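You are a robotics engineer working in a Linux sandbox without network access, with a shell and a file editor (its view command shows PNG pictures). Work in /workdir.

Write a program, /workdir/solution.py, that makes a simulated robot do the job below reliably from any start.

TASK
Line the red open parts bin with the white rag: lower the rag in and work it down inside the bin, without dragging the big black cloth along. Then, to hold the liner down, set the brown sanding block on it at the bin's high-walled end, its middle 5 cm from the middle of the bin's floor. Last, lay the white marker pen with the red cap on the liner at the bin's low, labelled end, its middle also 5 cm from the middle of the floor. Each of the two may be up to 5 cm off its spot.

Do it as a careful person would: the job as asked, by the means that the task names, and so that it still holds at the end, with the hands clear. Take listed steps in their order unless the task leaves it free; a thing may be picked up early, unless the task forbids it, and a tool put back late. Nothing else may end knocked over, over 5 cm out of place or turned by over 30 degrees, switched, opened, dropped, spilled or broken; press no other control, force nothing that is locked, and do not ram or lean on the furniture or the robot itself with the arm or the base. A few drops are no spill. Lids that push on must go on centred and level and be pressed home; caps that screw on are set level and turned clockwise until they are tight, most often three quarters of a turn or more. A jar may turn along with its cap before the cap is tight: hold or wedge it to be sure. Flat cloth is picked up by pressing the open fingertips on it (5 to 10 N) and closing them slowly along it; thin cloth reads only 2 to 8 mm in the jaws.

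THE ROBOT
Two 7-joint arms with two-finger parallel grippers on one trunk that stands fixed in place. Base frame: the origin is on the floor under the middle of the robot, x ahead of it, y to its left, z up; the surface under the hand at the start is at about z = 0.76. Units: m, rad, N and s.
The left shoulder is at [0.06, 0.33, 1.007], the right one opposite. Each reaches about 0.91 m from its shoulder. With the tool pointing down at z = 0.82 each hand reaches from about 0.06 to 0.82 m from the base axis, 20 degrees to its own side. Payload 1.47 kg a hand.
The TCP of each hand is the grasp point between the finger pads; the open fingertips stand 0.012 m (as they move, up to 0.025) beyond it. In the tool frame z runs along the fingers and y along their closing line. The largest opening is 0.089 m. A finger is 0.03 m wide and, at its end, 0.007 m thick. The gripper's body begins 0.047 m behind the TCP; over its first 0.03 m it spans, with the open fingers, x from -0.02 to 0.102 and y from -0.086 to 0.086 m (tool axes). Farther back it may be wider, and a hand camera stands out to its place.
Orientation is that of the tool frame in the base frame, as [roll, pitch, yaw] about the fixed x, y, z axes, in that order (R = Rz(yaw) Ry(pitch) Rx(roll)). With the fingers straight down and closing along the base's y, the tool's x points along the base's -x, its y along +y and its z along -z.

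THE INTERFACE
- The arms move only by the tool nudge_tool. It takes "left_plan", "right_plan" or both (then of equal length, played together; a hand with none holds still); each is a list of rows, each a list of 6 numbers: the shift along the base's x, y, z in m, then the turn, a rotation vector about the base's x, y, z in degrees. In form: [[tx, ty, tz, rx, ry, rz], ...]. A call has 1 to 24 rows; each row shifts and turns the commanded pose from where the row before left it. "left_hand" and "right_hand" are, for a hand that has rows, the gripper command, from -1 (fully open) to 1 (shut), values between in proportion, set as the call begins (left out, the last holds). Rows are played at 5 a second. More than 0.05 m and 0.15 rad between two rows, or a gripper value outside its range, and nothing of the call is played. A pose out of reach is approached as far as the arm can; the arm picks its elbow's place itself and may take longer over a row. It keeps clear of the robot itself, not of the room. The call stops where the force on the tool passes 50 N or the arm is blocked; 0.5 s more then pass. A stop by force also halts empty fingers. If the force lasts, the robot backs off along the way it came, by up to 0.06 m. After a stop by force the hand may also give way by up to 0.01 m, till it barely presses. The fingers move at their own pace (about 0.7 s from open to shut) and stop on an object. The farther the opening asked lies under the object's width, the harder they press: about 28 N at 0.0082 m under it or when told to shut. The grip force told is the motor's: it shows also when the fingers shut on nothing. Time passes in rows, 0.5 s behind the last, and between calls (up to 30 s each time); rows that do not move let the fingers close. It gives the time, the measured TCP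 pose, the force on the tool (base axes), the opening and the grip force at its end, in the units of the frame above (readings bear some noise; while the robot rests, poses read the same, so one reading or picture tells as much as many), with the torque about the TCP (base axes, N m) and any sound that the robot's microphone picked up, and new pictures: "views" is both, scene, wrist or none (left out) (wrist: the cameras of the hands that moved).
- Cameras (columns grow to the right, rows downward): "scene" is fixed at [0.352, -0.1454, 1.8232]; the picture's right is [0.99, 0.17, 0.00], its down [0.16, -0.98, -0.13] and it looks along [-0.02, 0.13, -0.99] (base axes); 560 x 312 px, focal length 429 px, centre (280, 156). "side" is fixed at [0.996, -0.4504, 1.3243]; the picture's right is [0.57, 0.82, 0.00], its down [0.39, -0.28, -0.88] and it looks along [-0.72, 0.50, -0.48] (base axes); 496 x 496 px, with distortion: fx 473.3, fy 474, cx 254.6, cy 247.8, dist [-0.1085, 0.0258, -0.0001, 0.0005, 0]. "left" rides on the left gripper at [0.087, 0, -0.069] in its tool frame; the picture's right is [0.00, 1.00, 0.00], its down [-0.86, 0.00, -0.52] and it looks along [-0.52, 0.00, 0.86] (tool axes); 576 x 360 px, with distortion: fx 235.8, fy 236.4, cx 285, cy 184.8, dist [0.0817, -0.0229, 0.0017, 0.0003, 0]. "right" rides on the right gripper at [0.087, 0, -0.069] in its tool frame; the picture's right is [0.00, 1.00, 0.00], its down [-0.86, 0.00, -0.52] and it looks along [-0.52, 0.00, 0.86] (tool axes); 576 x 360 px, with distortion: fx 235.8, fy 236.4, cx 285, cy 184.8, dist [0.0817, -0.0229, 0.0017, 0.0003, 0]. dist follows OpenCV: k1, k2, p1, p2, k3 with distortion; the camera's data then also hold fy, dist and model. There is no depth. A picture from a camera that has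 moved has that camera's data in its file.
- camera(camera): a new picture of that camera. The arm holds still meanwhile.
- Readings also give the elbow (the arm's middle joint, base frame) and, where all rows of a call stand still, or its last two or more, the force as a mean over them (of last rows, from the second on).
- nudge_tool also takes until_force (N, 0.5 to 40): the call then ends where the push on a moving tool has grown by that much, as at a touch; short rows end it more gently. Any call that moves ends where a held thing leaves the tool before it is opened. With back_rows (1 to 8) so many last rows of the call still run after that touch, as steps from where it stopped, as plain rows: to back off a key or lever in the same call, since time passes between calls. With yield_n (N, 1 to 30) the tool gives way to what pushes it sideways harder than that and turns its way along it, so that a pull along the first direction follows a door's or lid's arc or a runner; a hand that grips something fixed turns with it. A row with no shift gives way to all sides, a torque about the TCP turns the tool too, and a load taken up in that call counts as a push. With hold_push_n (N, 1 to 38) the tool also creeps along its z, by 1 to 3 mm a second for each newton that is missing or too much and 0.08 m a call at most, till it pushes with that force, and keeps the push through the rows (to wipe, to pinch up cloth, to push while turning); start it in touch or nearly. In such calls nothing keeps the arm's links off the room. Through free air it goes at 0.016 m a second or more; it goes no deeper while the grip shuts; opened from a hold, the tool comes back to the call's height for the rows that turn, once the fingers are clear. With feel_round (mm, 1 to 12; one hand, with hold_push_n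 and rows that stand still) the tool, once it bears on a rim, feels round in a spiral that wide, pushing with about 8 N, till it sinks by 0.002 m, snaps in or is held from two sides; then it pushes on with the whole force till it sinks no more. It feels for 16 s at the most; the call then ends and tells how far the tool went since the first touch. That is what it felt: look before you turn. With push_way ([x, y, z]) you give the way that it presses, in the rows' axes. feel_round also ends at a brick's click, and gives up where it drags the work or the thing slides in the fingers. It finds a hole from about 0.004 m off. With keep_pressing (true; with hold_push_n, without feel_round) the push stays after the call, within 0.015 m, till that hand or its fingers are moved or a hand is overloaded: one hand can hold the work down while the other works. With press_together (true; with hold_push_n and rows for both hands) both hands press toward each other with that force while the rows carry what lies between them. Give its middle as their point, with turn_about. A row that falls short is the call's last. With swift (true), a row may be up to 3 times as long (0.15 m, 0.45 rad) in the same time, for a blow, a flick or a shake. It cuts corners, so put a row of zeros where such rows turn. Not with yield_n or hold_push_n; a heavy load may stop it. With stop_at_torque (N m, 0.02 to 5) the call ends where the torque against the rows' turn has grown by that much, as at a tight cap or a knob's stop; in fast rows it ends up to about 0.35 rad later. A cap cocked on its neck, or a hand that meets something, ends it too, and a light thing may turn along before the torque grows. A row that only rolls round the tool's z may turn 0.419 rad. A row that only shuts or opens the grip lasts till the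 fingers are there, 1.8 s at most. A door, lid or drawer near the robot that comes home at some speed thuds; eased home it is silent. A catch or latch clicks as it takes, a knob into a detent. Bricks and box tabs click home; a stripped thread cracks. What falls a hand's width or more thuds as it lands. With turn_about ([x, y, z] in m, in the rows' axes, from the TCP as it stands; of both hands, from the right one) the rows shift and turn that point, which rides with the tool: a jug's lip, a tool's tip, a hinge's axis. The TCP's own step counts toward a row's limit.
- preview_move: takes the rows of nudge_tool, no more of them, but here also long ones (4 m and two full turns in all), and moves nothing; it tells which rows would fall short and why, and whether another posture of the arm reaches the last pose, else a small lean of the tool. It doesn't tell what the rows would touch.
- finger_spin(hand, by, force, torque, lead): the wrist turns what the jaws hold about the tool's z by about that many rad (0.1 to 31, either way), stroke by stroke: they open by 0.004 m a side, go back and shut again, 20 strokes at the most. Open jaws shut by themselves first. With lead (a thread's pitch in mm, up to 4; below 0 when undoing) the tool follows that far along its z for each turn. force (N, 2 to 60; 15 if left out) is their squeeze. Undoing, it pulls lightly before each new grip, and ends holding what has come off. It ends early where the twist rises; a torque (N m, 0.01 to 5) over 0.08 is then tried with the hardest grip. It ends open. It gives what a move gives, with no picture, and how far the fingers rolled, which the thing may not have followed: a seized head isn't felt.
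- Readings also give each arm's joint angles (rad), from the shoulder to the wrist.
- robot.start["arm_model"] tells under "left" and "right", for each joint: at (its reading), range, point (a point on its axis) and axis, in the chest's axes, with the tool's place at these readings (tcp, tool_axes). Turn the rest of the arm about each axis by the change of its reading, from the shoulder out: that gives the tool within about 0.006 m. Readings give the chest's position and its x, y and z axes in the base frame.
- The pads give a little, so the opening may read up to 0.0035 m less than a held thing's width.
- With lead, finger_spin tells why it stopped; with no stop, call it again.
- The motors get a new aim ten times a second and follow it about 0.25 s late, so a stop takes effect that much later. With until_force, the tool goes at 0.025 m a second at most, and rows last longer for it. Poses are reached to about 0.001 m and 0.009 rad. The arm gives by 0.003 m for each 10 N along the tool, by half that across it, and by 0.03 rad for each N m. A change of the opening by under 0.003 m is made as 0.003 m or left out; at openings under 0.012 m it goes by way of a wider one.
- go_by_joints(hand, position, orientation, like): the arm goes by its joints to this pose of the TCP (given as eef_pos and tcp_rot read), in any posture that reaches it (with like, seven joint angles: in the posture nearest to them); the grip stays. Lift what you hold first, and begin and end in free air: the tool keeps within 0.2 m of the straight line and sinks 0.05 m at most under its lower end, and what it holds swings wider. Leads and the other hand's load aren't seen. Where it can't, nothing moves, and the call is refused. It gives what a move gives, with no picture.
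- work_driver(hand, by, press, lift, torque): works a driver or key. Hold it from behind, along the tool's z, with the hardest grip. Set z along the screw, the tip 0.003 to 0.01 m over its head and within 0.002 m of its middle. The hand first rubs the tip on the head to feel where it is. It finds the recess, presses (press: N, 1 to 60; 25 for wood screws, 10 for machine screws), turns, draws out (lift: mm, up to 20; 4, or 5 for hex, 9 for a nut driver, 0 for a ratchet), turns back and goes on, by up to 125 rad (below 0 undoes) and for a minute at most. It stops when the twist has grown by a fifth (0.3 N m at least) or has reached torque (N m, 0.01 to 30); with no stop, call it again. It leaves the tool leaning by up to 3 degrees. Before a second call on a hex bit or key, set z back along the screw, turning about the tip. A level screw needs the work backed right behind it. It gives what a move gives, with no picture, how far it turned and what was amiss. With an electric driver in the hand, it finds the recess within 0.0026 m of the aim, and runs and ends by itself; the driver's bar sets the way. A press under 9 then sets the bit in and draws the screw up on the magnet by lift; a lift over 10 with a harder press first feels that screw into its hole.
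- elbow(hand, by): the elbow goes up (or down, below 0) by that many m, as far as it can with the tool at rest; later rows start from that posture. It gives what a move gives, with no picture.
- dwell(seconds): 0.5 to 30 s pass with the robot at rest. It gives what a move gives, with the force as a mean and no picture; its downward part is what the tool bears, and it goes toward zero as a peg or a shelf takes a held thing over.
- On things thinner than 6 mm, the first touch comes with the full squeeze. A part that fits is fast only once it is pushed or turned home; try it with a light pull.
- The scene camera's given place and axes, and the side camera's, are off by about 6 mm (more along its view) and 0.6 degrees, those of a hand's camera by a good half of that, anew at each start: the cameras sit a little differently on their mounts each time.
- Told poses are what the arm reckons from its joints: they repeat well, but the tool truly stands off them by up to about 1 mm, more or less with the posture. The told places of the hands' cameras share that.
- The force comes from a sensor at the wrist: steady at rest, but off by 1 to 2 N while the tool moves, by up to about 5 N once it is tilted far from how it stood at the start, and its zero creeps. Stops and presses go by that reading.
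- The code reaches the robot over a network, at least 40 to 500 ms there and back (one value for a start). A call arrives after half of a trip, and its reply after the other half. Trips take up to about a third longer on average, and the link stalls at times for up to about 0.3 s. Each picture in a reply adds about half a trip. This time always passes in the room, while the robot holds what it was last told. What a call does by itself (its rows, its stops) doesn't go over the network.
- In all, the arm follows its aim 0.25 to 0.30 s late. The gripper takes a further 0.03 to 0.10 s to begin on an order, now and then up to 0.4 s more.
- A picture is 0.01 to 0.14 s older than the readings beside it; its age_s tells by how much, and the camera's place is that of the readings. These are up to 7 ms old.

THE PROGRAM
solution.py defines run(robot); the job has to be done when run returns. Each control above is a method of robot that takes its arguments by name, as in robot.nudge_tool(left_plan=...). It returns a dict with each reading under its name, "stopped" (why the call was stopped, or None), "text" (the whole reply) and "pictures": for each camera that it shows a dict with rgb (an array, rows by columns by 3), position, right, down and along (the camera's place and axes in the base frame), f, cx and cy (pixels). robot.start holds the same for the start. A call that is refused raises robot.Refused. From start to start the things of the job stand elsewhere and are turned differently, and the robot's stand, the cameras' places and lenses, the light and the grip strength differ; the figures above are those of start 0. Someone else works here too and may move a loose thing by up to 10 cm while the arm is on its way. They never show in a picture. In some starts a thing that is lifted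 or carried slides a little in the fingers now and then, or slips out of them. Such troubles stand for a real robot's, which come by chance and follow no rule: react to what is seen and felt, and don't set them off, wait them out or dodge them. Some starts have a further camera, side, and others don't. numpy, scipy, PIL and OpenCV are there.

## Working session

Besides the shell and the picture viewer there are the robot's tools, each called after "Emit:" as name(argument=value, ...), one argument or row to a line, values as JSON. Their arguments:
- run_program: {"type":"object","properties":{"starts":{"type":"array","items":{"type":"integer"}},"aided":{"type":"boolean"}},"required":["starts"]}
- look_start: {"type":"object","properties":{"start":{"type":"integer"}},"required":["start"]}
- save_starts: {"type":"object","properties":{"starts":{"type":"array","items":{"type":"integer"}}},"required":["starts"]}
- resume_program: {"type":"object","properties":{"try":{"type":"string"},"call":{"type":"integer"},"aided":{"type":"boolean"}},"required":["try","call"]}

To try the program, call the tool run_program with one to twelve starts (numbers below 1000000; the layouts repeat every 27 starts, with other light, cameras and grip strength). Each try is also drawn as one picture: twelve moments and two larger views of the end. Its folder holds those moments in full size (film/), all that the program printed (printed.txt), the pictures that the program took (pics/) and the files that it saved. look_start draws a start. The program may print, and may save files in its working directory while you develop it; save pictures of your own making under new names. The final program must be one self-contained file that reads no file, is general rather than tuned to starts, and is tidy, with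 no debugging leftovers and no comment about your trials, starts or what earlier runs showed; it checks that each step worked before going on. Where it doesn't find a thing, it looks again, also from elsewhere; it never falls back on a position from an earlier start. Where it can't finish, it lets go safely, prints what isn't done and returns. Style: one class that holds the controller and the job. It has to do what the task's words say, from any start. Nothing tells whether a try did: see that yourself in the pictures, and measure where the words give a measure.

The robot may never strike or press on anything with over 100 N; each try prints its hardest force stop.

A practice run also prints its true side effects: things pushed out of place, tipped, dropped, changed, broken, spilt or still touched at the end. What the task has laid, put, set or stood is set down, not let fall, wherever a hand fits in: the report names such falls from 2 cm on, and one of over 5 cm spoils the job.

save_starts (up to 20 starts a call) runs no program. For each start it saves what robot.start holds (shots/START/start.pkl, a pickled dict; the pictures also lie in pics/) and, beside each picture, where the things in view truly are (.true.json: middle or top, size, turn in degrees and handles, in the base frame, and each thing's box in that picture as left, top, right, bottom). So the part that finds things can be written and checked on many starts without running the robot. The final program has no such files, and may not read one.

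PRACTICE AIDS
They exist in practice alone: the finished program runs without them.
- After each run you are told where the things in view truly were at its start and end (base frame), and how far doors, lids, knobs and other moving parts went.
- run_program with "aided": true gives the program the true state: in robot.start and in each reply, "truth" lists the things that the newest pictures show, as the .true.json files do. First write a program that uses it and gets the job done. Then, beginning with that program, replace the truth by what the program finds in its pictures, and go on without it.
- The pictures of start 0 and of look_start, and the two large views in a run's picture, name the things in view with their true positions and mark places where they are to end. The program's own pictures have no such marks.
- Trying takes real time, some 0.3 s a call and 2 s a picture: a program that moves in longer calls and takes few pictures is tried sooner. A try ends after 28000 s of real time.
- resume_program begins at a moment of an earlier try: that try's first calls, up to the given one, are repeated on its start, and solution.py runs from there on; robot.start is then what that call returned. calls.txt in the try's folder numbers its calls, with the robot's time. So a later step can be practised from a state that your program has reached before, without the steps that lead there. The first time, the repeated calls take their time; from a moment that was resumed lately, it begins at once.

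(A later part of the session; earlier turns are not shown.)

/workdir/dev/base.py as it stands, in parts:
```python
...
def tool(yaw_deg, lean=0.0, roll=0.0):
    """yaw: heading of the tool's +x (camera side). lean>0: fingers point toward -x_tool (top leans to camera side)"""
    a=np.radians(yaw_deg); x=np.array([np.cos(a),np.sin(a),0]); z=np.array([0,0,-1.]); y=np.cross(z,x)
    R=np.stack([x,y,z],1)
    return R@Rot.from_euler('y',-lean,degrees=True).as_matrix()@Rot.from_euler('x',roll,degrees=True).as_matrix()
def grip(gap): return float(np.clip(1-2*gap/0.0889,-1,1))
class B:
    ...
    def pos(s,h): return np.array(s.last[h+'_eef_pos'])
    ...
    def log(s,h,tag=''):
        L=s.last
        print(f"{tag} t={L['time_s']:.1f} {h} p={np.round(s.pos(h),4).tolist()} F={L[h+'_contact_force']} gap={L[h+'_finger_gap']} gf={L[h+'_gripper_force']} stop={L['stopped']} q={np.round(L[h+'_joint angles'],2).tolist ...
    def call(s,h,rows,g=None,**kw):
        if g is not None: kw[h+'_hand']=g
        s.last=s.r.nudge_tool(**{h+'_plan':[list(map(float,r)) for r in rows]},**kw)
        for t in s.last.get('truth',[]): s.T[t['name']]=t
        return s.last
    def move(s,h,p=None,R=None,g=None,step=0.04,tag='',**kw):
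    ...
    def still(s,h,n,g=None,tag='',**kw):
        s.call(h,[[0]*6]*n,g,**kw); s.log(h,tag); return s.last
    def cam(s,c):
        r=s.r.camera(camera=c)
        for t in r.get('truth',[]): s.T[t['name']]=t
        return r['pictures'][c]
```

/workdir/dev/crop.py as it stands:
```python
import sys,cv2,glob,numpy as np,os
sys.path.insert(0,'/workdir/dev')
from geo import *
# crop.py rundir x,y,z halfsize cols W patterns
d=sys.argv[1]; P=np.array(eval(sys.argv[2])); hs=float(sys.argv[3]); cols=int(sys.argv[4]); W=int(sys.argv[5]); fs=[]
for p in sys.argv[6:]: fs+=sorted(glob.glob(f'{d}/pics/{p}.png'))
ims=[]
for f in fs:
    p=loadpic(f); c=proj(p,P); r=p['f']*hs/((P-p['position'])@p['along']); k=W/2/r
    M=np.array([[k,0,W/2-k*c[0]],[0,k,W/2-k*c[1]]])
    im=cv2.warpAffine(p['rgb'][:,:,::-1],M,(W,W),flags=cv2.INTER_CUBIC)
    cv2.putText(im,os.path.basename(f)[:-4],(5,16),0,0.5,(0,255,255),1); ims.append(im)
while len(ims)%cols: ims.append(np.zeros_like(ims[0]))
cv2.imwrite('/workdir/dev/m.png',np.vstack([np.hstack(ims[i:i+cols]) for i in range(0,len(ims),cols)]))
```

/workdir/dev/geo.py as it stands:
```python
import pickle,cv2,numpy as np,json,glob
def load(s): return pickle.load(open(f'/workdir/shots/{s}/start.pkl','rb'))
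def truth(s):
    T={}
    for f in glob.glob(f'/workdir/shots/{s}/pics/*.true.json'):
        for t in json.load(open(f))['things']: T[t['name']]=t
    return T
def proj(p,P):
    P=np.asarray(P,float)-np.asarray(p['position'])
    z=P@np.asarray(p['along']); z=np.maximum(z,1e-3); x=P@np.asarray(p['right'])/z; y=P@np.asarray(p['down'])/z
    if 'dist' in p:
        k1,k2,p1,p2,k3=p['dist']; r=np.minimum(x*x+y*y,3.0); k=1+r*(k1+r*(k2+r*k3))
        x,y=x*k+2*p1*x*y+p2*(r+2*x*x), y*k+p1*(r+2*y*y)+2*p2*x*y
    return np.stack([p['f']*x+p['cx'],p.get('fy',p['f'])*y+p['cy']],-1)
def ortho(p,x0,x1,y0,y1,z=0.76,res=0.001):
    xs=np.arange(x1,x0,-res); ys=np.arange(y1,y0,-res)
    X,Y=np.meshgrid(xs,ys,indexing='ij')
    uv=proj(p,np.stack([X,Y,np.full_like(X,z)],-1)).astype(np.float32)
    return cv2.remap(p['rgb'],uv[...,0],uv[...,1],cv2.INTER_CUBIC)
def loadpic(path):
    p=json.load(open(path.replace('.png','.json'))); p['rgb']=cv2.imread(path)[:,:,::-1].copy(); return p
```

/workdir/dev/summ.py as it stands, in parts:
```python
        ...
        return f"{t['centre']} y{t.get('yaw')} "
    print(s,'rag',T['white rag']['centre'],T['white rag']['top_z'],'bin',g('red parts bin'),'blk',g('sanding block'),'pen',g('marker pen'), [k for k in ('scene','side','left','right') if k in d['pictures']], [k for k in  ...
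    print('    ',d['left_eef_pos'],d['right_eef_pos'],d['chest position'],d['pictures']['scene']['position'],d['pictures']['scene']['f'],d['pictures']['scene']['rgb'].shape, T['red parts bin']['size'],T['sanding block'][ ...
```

View /workdir/dev/m.png

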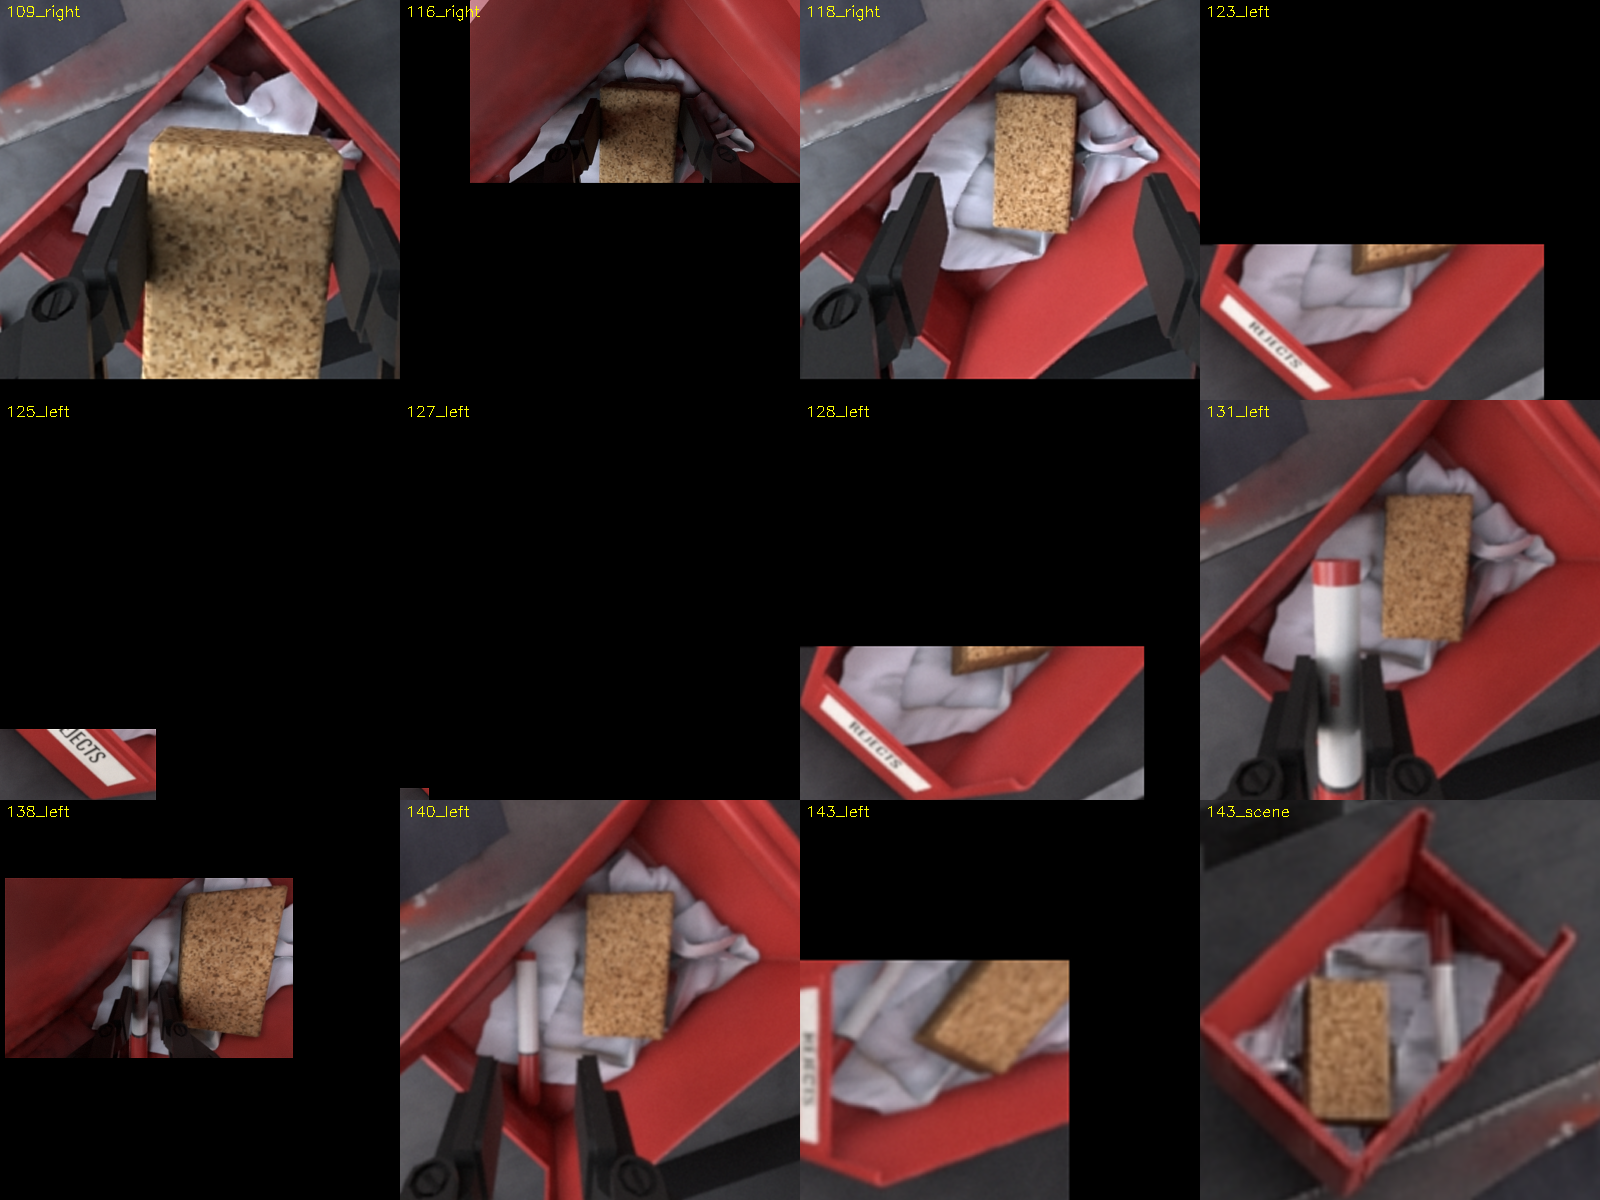

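```bash
cd /workdir
sed -i 's/        print(f"{tag} t=/        print(file=open("log.txt","a"),end="\\n",*[f"{tag} t=/; s/tolist()}")$/tolist()}"])/' dev/base.py && grep -n 'log.txt' dev/base.py | cut -c1-120
cat > dev/lay.py <<'E'
import sys; sys.path.insert(0,'/workdir/dev')
from base import *
from geo import proj
def run(robot,flip,path,slides=()):
    b=B(robot); h='right'
    C=np.array([0.409,-0.095,0.76]); a=np.radians(-159+90); V=np.array([np.cos(a),np.sin(a),0]); U=np.array([V[1],-V[0],0]); Z=np.array([0,0,1.])
    def rep(look=False):
        b.cam('side'); t=b.T['white rag']; f=lambda q: np.round([(q-C)@U,(q-C)@V,q[2]-0.76],3).tolist()
        print(f(np.array(t['centre'])),[f(np.array(q)) for q in t['own_corners']],t['top_z'],t['lies_open'])
    def top():
        R=tool(111,15); b.move(h,C+0.33*Z-R@np.array([0.087,0,-0.069]),R,views='wrist'); p=b.last['pictures'][h]
        u,v=np.meshgrid(np.linspace(-.066,.066,30),np.linspace(-.108,.108,50)); uv=proj(p,C+u[...,None]*U+v[...,None]*V+0.008*Z).round().astype(int)
        c=p['rgb'][uv[...,1].clip(0,359),uv[...,0].clip(0,575)].astype(float); print('cover',np.mean(c[...,1]>0.7*c[...,0]).round(2)); rep()
    b.move('left',[0.25,0.3,1.3])
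    yaw=201-180*flip; R=tool(yaw)
    P=lambda u,v,hh: C+u*U+v*V+(hh+0.025)*Z
    b.move(h,P(path[0][0],path[0][1],0.41),R,step=0.03)
    for i,q in enumerate(path):
        b.move(h,P(*q),step=0.015)
        if i>=2: rep()
    b.still(h,2,g=grip(0.02))
    b.move(h,P(q[0],q[1],0.17),step=0.02); b.still(h,1,g=grip(0.004))
    top()
    for s in slides:
        b.move(h,P(s[0],s[1],0.15),tool(111)); b.move(h,P(s[0],s[1],0.04),step=0.02); b.move(h,P(s[0],s[1],0.0),step=0.005,until_force=2.5)
        if len(s)>2:
            d=(s[2]*U+s[3]*V)/8; b.call(h,[list(d)+[0,0,(s[4] if len(s)>4 else 0)/8]]*8,hold_push_n=3)
        b.move(h,b.pos(h)+0.14*Z,step=0.03)
    if slides: top()
E
cat > solution.py <<'E'
import sys; sys.path.insert(0,'/workdir/dev')
import lay
def run(robot): lay.run(robot,1,[(.012,-.15,.29),(.012,-.09,.22),(.012,-.02,.16),(.012,.08,.14),(.012,.11,.14),(.012,.075,.14),(.012,.055,.075)],[(0,0.02),(0,0,0,-0.035)])
E
```

```text
17:        print(file=open("log.txt","a"),end="\n",*[f"{tag} t={L['time_s']:.1f} {h} p={np.round(s.pos(h),4).tolist()} F
```

Emit:
resume_program(
  try="runs/006_start1",
  call=18,
  aided=true,
)

```text
start 1: the program ran to its end; ended at 89 s after 30 calls; force stops 0; side effects: none; picture: runs/012_start1/film.png
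truly, at the start (base frame, m): white rag middle [0.728, -0.085, 0.771], its own corners [[0.571, -0.084, 0.762], [0.65, -0.143, 0.761], [0.902, -0.166, 0.761], [0.785, 0.019, 0.761]], 90% lying open; red parts bin middle [0.409, -0.095, 0.822], turned -159.0 degrees; sanding block middle [0.447, -0.414, 0.775], turned 24.0 degrees; reject bin top [0.409, -0.095, 0.764], turned -159.0 degrees; marker pen middle [0.3, 0.176, 0.769], turned 150.0 degrees; sanded steel tube middle [0.679, 0.287, 0.778], turned -13.0 degrees; sanded steel tube middle [0.684, 0.279, 0.767], turned -13.0 degrees; sanded steel tube middle [0.69, 0.298, 0.778], turned -13.0 degrees; sanded steel tube middle [0.69, 0.291, 0.767], turned -13.0 degrees; sanded steel tube middle [0.688, 0.312, 0.778], turned -13.0 degrees
truly, at the end (base frame, m): white rag middle [0.415, -0.119, 0.79], its own corners [[0.423, -0.186, 0.863], [0.381, -0.207, 0.795], [0.32, -0.017, 0.814], [0.45, -0.072, 0.821]], 61% lying open; red parts bin middle [0.409, -0.095, 0.823], turned -159.0 degrees; sanding block middle [0.447, -0.414, 0.775], turned 24.0 degrees; reject bin top [0.409, -0.095, 0.764], turned -159.0 degrees; marker pen middle [0.3, 0.176, 0.769], turned 150.0 degrees; sander lever middle [0.63, -0.471, 0.867], turned to -11.0 degrees (shut -11.0, open 1.0); air sander middle [0.63, -0.484, 0.818], turned -90.0 degrees; sander pad middle [0.63, -0.46, 0.768], turned to -0.0 degrees (shut 0.0, open 360.0); used P240 sanding disc middle [0.63, -0.46, 0.76], turned -90.0 degrees
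truly, parts that move: sander lever turns from -11 (shut) to 1 (open) degrees: -11 at the start, -11 to -11 on the way, -11 at the end; sander pad turns from 0 (shut) to 360 (open) degrees: -0 at the start, -0 to -0 on the way, -0 at the end
[0.017, -0.093, 0.101] [[0.013, -0.034, 0.145], [0.07, -0.038, 0.157], [0.112, -0.213, 0.0], [-0.064, -0.163, 0.081]] 0.936 0.53
[0.003, 0.029, 0.073] [[0.011, 0.071, 0.121], [0.068, 0.062, 0.128], [0.042, -0.111, 0.041], [-0.049, -0.004, 0.086]] 0.915 0.52
[0.002, 0.053, 0.074] [[0.012, 0.099, 0.122], [0.068, 0.09, 0.129], [0.043, -0.106, 0.011], [-0.049, 0.015, 0.087]] 0.915 0.56
[0.003, 0.045, 0.072] [[0.012, 0.066, 0.121], [0.069, 0.083, 0.123], [0.042, -0.108, 0.013], [-0.049, 0.015, 0.087]] 0.915 0.52
[0.004, 0.037, 0.034] [[0.012, 0.046, 0.056], [0.057, 0.091, 0.064], [0.042, -0.111, 0.014], [-0.048, 0.026, 0.066]] 0.85 0.56
cover 0.9
[0.002, 0.048, 0.034] [[0.018, 0.07, 0.11], [0.064, 0.113, 0.053], [0.044, -0.111, 0.015], [-0.048, 0.028, 0.063]] 0.87 0.6
cover 0.85
[0.003, 0.025, 0.03] [[0.02, 0.09, 0.103], [0.066, 0.095, 0.035], [0.055, -0.105, 0.054], [-0.047, -0.007, 0.061]] 0.863 0.61
```

```bash
cd /workdir && d=$(ls -d runs/* | tail -1); python3 dev/crop.py $d 0.409,-0.095,0.81 0.16 5 300 '*_side' '0[3-9]?_right'
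```

```text
(no output)
```

View /workdir/dev/m.png

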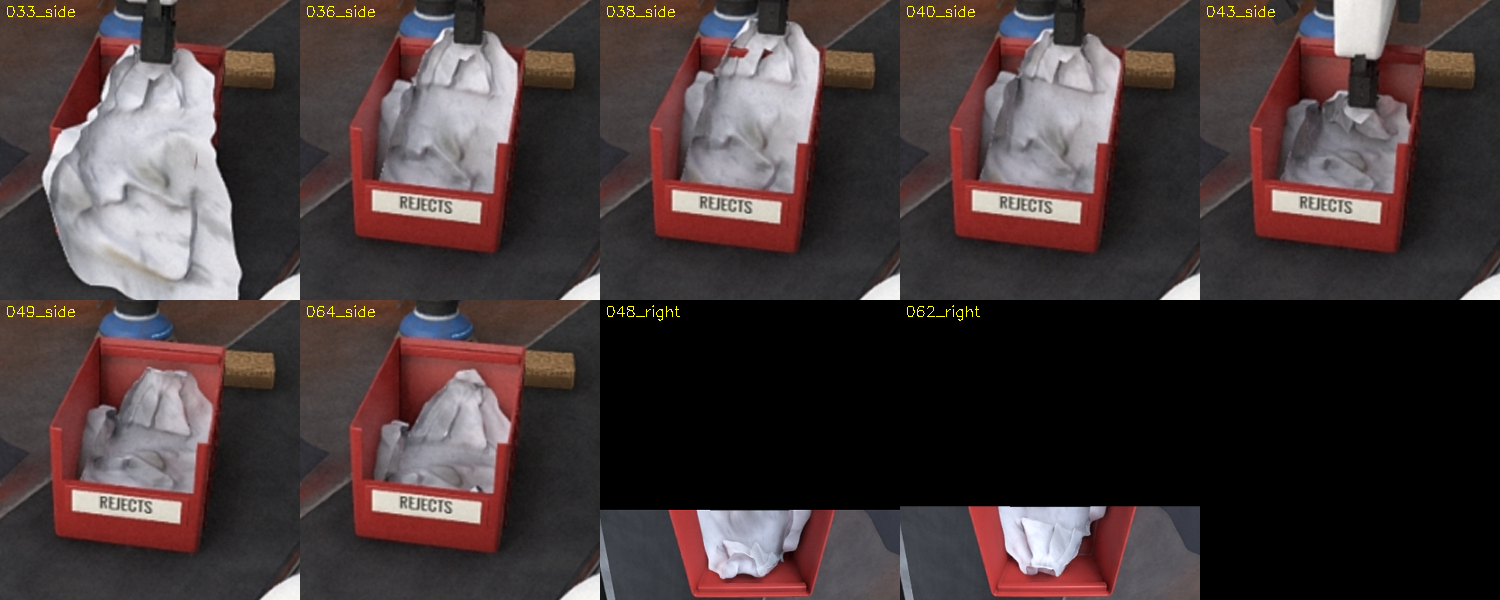

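```bash
cd /workdir && sed -i 's/R=tool(111,15); b.move(h,C+0.33\*Z/R=tool(111,-22); b.move(h,C+0.33*Z+0.02*V*0/' dev/lay.py && cat > solution.py <<'E'
import sys; sys.path.insert(0,'/workdir/dev')
import lay
def run(robot): lay.run(robot,1,[(.02,-.15,.29),(.02,-.09,.22),(.01,-.02,.16),(-.01,.08,.14),(-.02,.11,.14),(-.02,.075,.14),(-.02,.05,.075)],[(-.008,0.0,0,-0.035,12),(0,0.05)])
E
```

```text
(no output)
```

Emit:
resume_program(
  try="runs/006_start1",
  call=18,
  aided=true,
)

```text
start 1: the program ran to its end; ended at 90 s after 30 calls; force stops 0; side effects: none; picture: runs/013_start1/film.png
truly, at the start (base frame, m): white rag middle [0.728, -0.085, 0.771], its own corners [[0.571, -0.084, 0.762], [0.65, -0.143, 0.761], [0.902, -0.166, 0.761], [0.785, 0.019, 0.761]], 90% lying open; red parts bin middle [0.409, -0.095, 0.822], turned -159.0 degrees; sanding block middle [0.447, -0.414, 0.775], turned 24.0 degrees; reject bin top [0.409, -0.095, 0.764], turned -159.0 degrees; marker pen middle [0.3, 0.176, 0.769], turned 150.0 degrees; sanded steel tube middle [0.679, 0.287, 0.778], turned -13.0 degrees; sanded steel tube middle [0.684, 0.279, 0.767], turned -13.0 degrees; sanded steel tube middle [0.69, 0.298, 0.778], turned -13.0 degrees; sanded steel tube middle [0.69, 0.291, 0.767], turned -13.0 degrees; sanded steel tube middle [0.688, 0.312, 0.778], turned -13.0 degrees
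truly, at the end (base frame, m): white rag middle [0.425, -0.115, 0.789], its own corners [[0.442, -0.173, 0.857], [0.398, -0.203, 0.798], [0.317, -0.013, 0.823], [0.444, -0.059, 0.822]], 62% lying open; red parts bin middle [0.409, -0.095, 0.823], turned -159.0 degrees; sanding block middle [0.447, -0.414, 0.775], turned 24.0 degrees; reject bin top [0.409, -0.095, 0.764], turned -159.0 degrees; marker pen middle [0.3, 0.176, 0.769], turned 150.0 degrees; sander lever middle [0.63, -0.471, 0.867], turned to -11.0 degrees (shut -11.0, open 1.0); air sander middle [0.63, -0.484, 0.818], turned -90.0 degrees; sander pad middle [0.63, -0.46, 0.768], turned to -0.0 degrees (shut 0.0, open 360.0)
truly, parts that move: sander lever turns from -11 (shut) to 1 (open) degrees: -11 at the start, -11 to -11 on the way, -11 at the end; sander pad turns from 0 (shut) to 360 (open) degrees: -0 at the start, -0 to -0 on the way, -0 at the end
[0.018, -0.093, 0.102] [[0.01, -0.035, 0.145], [0.07, -0.032, 0.155], [0.123, -0.204, 0.002], [-0.062, -0.164, 0.076]] 0.936 0.54
[-0.009, 0.028, 0.072] [[-0.01, 0.07, 0.122], [0.049, 0.069, 0.127], [0.057, -0.111, 0.033], [-0.047, -0.016, 0.08]] 0.915 0.54
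[-0.012, 0.046, 0.077] [[-0.019, 0.098, 0.122], [0.042, 0.103, 0.13], [0.062, -0.105, 0.006], [-0.047, -0.008, 0.082]] 0.915 0.59
[-0.012, 0.038, 0.072] [[-0.02, 0.066, 0.121], [0.041, 0.075, 0.126], [0.062, -0.105, 0.01], [-0.047, -0.008, 0.081]] 0.914 0.51
[-0.012, 0.033, 0.034] [[-0.02, 0.041, 0.056], [0.039, 0.066, 0.066], [0.06, -0.111, 0.022], [-0.046, 0.011, 0.065]] 0.85 0.54
cover 0.92
[-0.007, 0.048, 0.034] [[0.004, 0.077, 0.11], [0.049, 0.112, 0.051], [0.06, -0.111, 0.022], [-0.046, 0.014, 0.064]] 0.87 0.59
cover 0.96
[-0.008, 0.024, 0.029] [[-0.003, 0.085, 0.097], [0.049, 0.097, 0.038], [0.057, -0.11, 0.063], [-0.046, -0.021, 0.062]] 0.857 0.62
```

```bash
cd /workdir && cat > solution.py <<'E'
import sys; sys.path.insert(0,'/workdir/dev')
import lay
def run(robot): lay.run(robot,0,[(-.02,-.15,.29),(-.02,-.09,.22),(-.01,-.02,.16),(.01,.08,.14),(.02,.125,.14),(.02,.075,.14),(.02,.05,.075)],[(.008,0.0,0,-0.035,-12),(0,0.05)])
E
```

```text
(no output)
```

Emit:
resume_program(
  try="runs/006_start1",
  call=18,
  aided=true,
)

```text
start 1: the program ran to its end; ended at 91 s after 30 calls; force stops 0; side effects: none; picture: runs/014_start1/film.png
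truly, at the start (base frame, m): white rag middle [0.728, -0.085, 0.771], its own corners [[0.571, -0.084, 0.762], [0.65, -0.143, 0.761], [0.902, -0.166, 0.761], [0.785, 0.019, 0.761]], 90% lying open; red parts bin middle [0.409, -0.095, 0.822], turned -159.0 degrees; sanding block middle [0.447, -0.414, 0.775], turned 24.0 degrees; reject bin top [0.409, -0.095, 0.764], turned -159.0 degrees; marker pen middle [0.3, 0.176, 0.769], turned 150.0 degrees; sanded steel tube middle [0.679, 0.287, 0.778], turned -13.0 degrees; sanded steel tube middle [0.684, 0.279, 0.767], turned -13.0 degrees; sanded steel tube middle [0.69, 0.298, 0.778], turned -13.0 degrees; sanded steel tube middle [0.69, 0.291, 0.767], turned -13.0 degrees; sanded steel tube middle [0.688, 0.312, 0.778], turned -13.0 degrees
truly, at the end (base frame, m): white rag middle [0.402, -0.122, 0.792], its own corners [[0.431, -0.204, 0.792], [0.473, -0.176, 0.786], [0.43, 0.033, 0.764], [0.358, -0.089, 0.833]], 58% lying open; red parts bin middle [0.409, -0.095, 0.823], turned -159.0 degrees; sanding block middle [0.447, -0.414, 0.775], turned 24.0 degrees; reject bin top [0.409, -0.095, 0.764], turned -159.0 degrees; marker pen middle [0.3, 0.176, 0.769], turned 150.0 degrees; sander lever middle [0.63, -0.471, 0.867], turned to -11.0 degrees (shut -11.0, open 1.0); air sander middle [0.63, -0.484, 0.818], turned -90.0 degrees; sander pad middle [0.63, -0.46, 0.768], turned to -0.0 degrees (shut 0.0, open 360.0)
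truly, parts that move: sander lever turns from -11 (shut) to 1 (open) degrees: -11 at the start, -11 to -11 on the way, -11 at the end; sander pad turns from 0 (shut) to 360 (open) degrees: -0 at the start, -0 to -0 on the way, -0 at the end
[-0.008, -0.092, 0.102] [[-0.013, -0.01, 0.142], [-0.064, -0.036, 0.148], [-0.1, -0.132, 0.0], [0.089, -0.14, 0.074]] 0.935 0.49
[0.011, -0.005, 0.108] [[0.007, 0.091, 0.121], [-0.044, 0.069, 0.123], [-0.065, -0.116, 0.038], [0.069, -0.065, 0.154]] 0.917 0.6
[0.018, 0.048, 0.085] [[0.016, 0.115, 0.125], [-0.032, 0.107, 0.126], [-0.064, -0.089, 0.009], [0.068, -0.03, 0.109]] 0.915 0.57
[0.02, 0.033, 0.071] [[0.017, 0.078, 0.119], [-0.031, 0.074, 0.113], [-0.068, -0.085, 0.007], [0.058, -0.038, 0.094]] 0.914 0.44
[0.018, 0.032, 0.037] [[0.017, 0.059, 0.056], [-0.032, 0.067, 0.056], [-0.063, -0.105, 0.005], [0.048, -0.0, 0.075]] 0.854 0.51
cover 0.83
[0.015, 0.045, 0.039] [[0.019, 0.111, 0.062], [-0.036, 0.111, 0.051], [-0.062, -0.106, 0.005], [0.048, -0.001, 0.077]] 0.864 0.55
cover 0.9
[0.016, 0.023, 0.032] [[0.019, 0.11, 0.032], [-0.031, 0.099, 0.026], [-0.065, -0.112, 0.004], [0.045, -0.024, 0.073]] 0.834 0.58
```

```bash
cd /workdir; python3 dev/crop.py runs/013_start1 0.409,-0.095,0.81 0.17 2 380 '0[3-9]?_right' && cp dev/m.png dev/m1.png; python3 dev/crop.py runs/014_start1 0.409,-0.095,0.81 0.17 2 380 '0[3-9]?_right'; python3 -c "
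import cv2,numpy as np; cv2.imwrite('dev/m.png',np.hstack([cv2.imread('dev/m1.png'),cv2.imread('dev/m.png')]))"
```

```text
(no output)
```

View /workdir/dev/m.png

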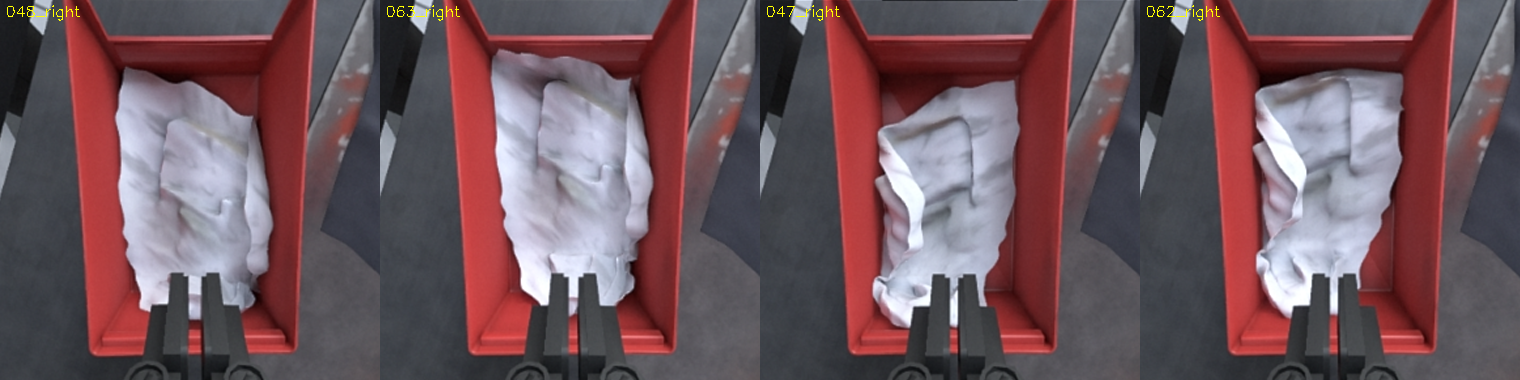

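```bash
cd /workdir
cat > dev/cols.py <<'E'
import sys; sys.path.insert(0,'/workdir/dev')
from geo import *
import collections
D=collections.defaultdict(list)
for s in range(40):
    d=load(s); T=truth(s)
    for c in ('scene','left','right'):
        p=d['pictures'][c]; im=cv2.GaussianBlur(p['rgb'].astype(np.float32),(0,0),1.0); H,W=im.shape[:2]
        def get(P):
            uv=proj(p,P).round().astype(int)
            if 3<uv[0]<W-3 and 3<uv[1]<H-3 and (c=='scene' or uv[1]<215): return im[uv[1],uv[0]]
        r=np.array(T['white rag']['centre']); m=T['marker pen']; a=np.radians(m['yaw']); ax=np.array([np.cos(a),np.sin(a),0])
        pts={'bin':np.array(T['red parts bin']['centre']),'block':np.array(T['sanding block']['centre'])+[0,0,.015],'rag':r+[-.02,0,.005],'ragtip':r+[-.11,0,0],'pen+':m['centre']+0.045*ax,'pen-':m['centre']-0.03*ax,
             'cloth':r+[-.1,.12,-.01],'cloth2':r+[-.13,.06,-.01],'bench':r+[-.17,-.05,-.01],'bench2':r+[.05,-.13,-.01],'rust':r+[.1,-.45,-.01],'shelf':r+[-.3,-.55,-.01],'shelf2':r+[-.25,.4,-.01],'tan':r+[.22,-.06,-.01]}
        for k,P in pts.items():
            v=get(P)
            if v is not None: D[k].append(v)
for k,v in D.items():
    v=np.array(v); R,G,B=v.T; a=(R-G)/(R+G+20); b=(G-B)/(G+B+20); q=lambda x,n=2: np.round(np.percentile(x,[10,25,50,75,90]).astype(float),n).tolist()
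    print(k,len(v),'G',q(G,0),'a',q(a),'b',q(b))
E
python3 dev/cols.py
```

```text
bin 119 G [32.0, 38.0, 44.0, 53.0, 71.0] a [0.32, 0.4, 0.44, 0.48, 0.5] b [-0.03, -0.02, -0.01, 0.01, 0.02]
block 99 G [107.0, 123.0, 138.0, 152.0, 168.0] a [0.09, 0.1, 0.11, 0.12, 0.13] b [0.14, 0.15, 0.16, 0.17, 0.18]
rag 42 G [174.0, 179.0, 193.0, 209.0, 216.0] a [-0.02, -0.01, -0.0, 0.01, 0.01] b [-0.04, -0.04, -0.03, -0.02, -0.01]
ragtip 85 G [185.0, 203.0, 221.0, 236.0, 252.0] a [-0.01, -0.01, -0.0, 0.01, 0.01] b [-0.04, -0.03, -0.02, -0.01, -0.0]
pen+ 105 G [40.0, 52.0, 68.0, 97.0, 122.0] a [0.16, 0.28, 0.35, 0.41, 0.45] b [-0.02, -0.02, -0.0, 0.01, 0.02]
pen- 111 G [71.0, 157.0, 214.0, 236.0, 251.0] a [-0.01, 0.0, 0.01, 0.03, 0.05] b [-0.02, -0.01, -0.0, 0.0, 0.01]
cloth 83 G [48.0, 56.0, 61.0, 69.0, 79.0] a [-0.02, -0.01, -0.0, 0.01, 0.02] b [-0.08, -0.07, -0.06, -0.05, -0.04]
cloth2 103 G [50.0, 56.0, 62.0, 72.0, 79.0] a [-0.02, -0.01, 0.0, 0.01, 0.03] b [-0.07, -0.07, -0.06, -0.05, -0.04]
bench 118 G [40.0, 67.0, 77.0, 90.0, 102.0] a [0.01, 0.03, 0.04, 0.07, 0.5] b [-0.03, -0.02, -0.01, 0.0, 0.01]
bench2 37 G [56.0, 60.0, 64.0, 70.0, 75.0] a [0.09, 0.1, 0.11, 0.12, 0.12] b [0.02, 0.03, 0.03, 0.05, 0.05]
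shelf2 105 G [77.0, 84.0, 99.0, 123.0, 151.0] a [-0.02, -0.01, -0.0, 0.01, 0.02] b [-0.04, -0.03, -0.02, -0.01, -0.0]
tan 12 G [73.0, 75.0, 81.0, 84.0, 91.0] a [0.08, 0.08, 0.09, 0.1, 0.11] b [0.04, 0.05, 0.05, 0.07, 0.07]
shelf 73 G [44.0, 48.0, 54.0, 62.0, 68.0] a [-0.03, -0.01, -0.0, 0.01, 0.02] b [-0.05, -0.03, -0.02, -0.01, -0.01]
rust 11 G [49.0, 51.0, 56.0, 58.0, 59.0] a [0.21, 0.21, 0.22, 0.24, 0.25] b [0.1, 0.12, 0.14, 0.15, 0.16]
```

```bash
cd /workdir; ls; ls dev runs shots | head -120; cat dev/geo.py dev/base.py
```

```text
dev
pics
runs
shots
solution.py
start0
dev:
__pycache__
base.py
cols.py
crop.py
fit_pose.py
geo.py
gripview.py
lay.py
m.png
m1.png
m2.png
mont.py
sheet.py
summ.py

runs:
003_start0
004_start0
005_start0
006_start1
007_start1
008_start1
009_start0
010_start1
011_start1
012_start1
013_start1
014_start1

shots:
0
1
10
11
12
13
14
15
16
17
18
19
2
20
21
22
23
24
25
26
27
28
29
3
30
31
32
33
34
35
36
37
38
39
4
5
6
7
8
9
import pickle,cv2,numpy as np,json,glob
def load(s): return pickle.load(open(f'/workdir/shots/{s}/start.pkl','rb'))
def truth(s):
    T={}
    for f in glob.glob(f'/workdir/shots/{s}/pics/*.true.json'):
        for t in json.load(open(f))['things']: T[t['name']]=t
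    return T
def proj(p,P):
    P=np.asarray(P,float)-np.asarray(p['position'])
    z=P@np.asarray(p['along']); z=np.maximum(z,1e-3); x=P@np.asarray(p['right'])/z; y=P@np.asarray(p['down'])/z
    if 'dist' in p:
        k1,k2,p1,p2,k3=p['dist']; r=np.minimum(x*x+y*y,3.0); k=1+r*(k1+r*(k2+r*k3))
        x,y=x*k+2*p1*x*y+p2*(r+2*x*x), y*k+p1*(r+2*y*y)+2*p2*x*y
    return np.stack([p['f']*x+p['cx'],p.get('fy',p['f'])*y+p['cy']],-1)
def ortho(p,x0,x1,y0,y1,z=0.76,res=0.001):
    xs=np.arange(x1,x0,-res); ys=np.arange(y1,y0,-res)
    X,Y=np.meshgrid(xs,ys,indexing='ij')
    uv=proj(p,np.stack([X,Y,np.full_like(X,z)],-1)).astype(np.float32)
    return cv2.remap(p['rgb'],uv[...,0],uv[...,1],cv2.INTER_CUBIC)
def loadpic(path):
    p=json.load(open(path.replace('.png','.json'))); p['rgb']=cv2.imread(path)[:,:,::-1].copy(); return p
import numpy as np, cv2
from scipy.spatial.transform import Rotation as Rot
def tool(yaw_deg, lean=0.0, roll=0.0):
    """yaw: heading of the tool's +x (camera side). lean>0: fingers point toward -x_tool (top leans to camera side)"""
    a=np.radians(yaw_deg); x=np.array([np.cos(a),np.sin(a),0]); z=np.array([0,0,-1.]); y=np.cross(z,x)
    R=np.stack([x,y,z],1)
    return R@Rot.from_euler('y',-lean,degrees=True).as_matrix()@Rot.from_euler('x',roll,degrees=True).as_matrix()
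def grip(gap): return float(np.clip(1-2*gap/0.0889,-1,1))
class B:
    def __init__(s,robot):
        s.r=robot; s.last=robot.start
        s.T={t['name']:t for t in robot.start.get('truth',[])}
    def pos(s,h): return np.array(s.last[h+'_eef_pos'])
    def rot(s,h): return Rot.from_euler('xyz',s.last[h+'_tcp_rot']).as_matrix()
    def log(s,h,tag=''):
        L=s.last
        print(file=open("log.txt","a"),end="\n",*[f"{tag} t={L['time_s']:.1f} {h} p={np.round(s.pos(h),4).tolist()} F={L[h+'_contact_force']} gap={L[h+'_finger_gap']} gf={L[h+'_gripper_force']} stop={L['stopped']} q={np.round(L[h+'_joint angles'],2).tolist()}"])
    def call(s,h,rows,g=None,**kw):
        if g is not None: kw[h+'_hand']=g
        s.last=s.r.nudge_tool(**{h+'_plan':[list(map(float,r)) for r in rows]},**kw)
        for t in s.last.get('truth',[]): s.T[t['name']]=t
        return s.last
    def move(s,h,p=None,R=None,g=None,step=0.04,tag='',**kw):
        p0,R0=s.pos(h),s.rot(h)
        d=np.zeros(3) if p is None else np.asarray(p,float)-p0
        w=np.zeros(3) if R is None else Rot.from_matrix(R@R0.T).as_rotvec()
        n=max(1,int(np.ceil(max(np.linalg.norm(d)/step,np.linalg.norm(w)/0.14))))
        row=list(d/n)+list(np.degrees(w)/n)
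        while n>0:
            k=min(n,24); n-=k
            kk=dict(kw)
            if n>0: kk.pop('views',None)
            s.call(h,[row]*k,g,**kk)
            if s.last['stopped']: break
        s.log(h,tag)
        return s.last
    def still(s,h,n,g=None,tag='',**kw):
        s.call(h,[[0]*6]*n,g,**kw); s.log(h,tag); return s.last
    def cam(s,c):
        r=s.r.camera(camera=c)
        for t in r.get('truth',[]): s.T[t['name']]=t
        return r['pictures'][c]
```

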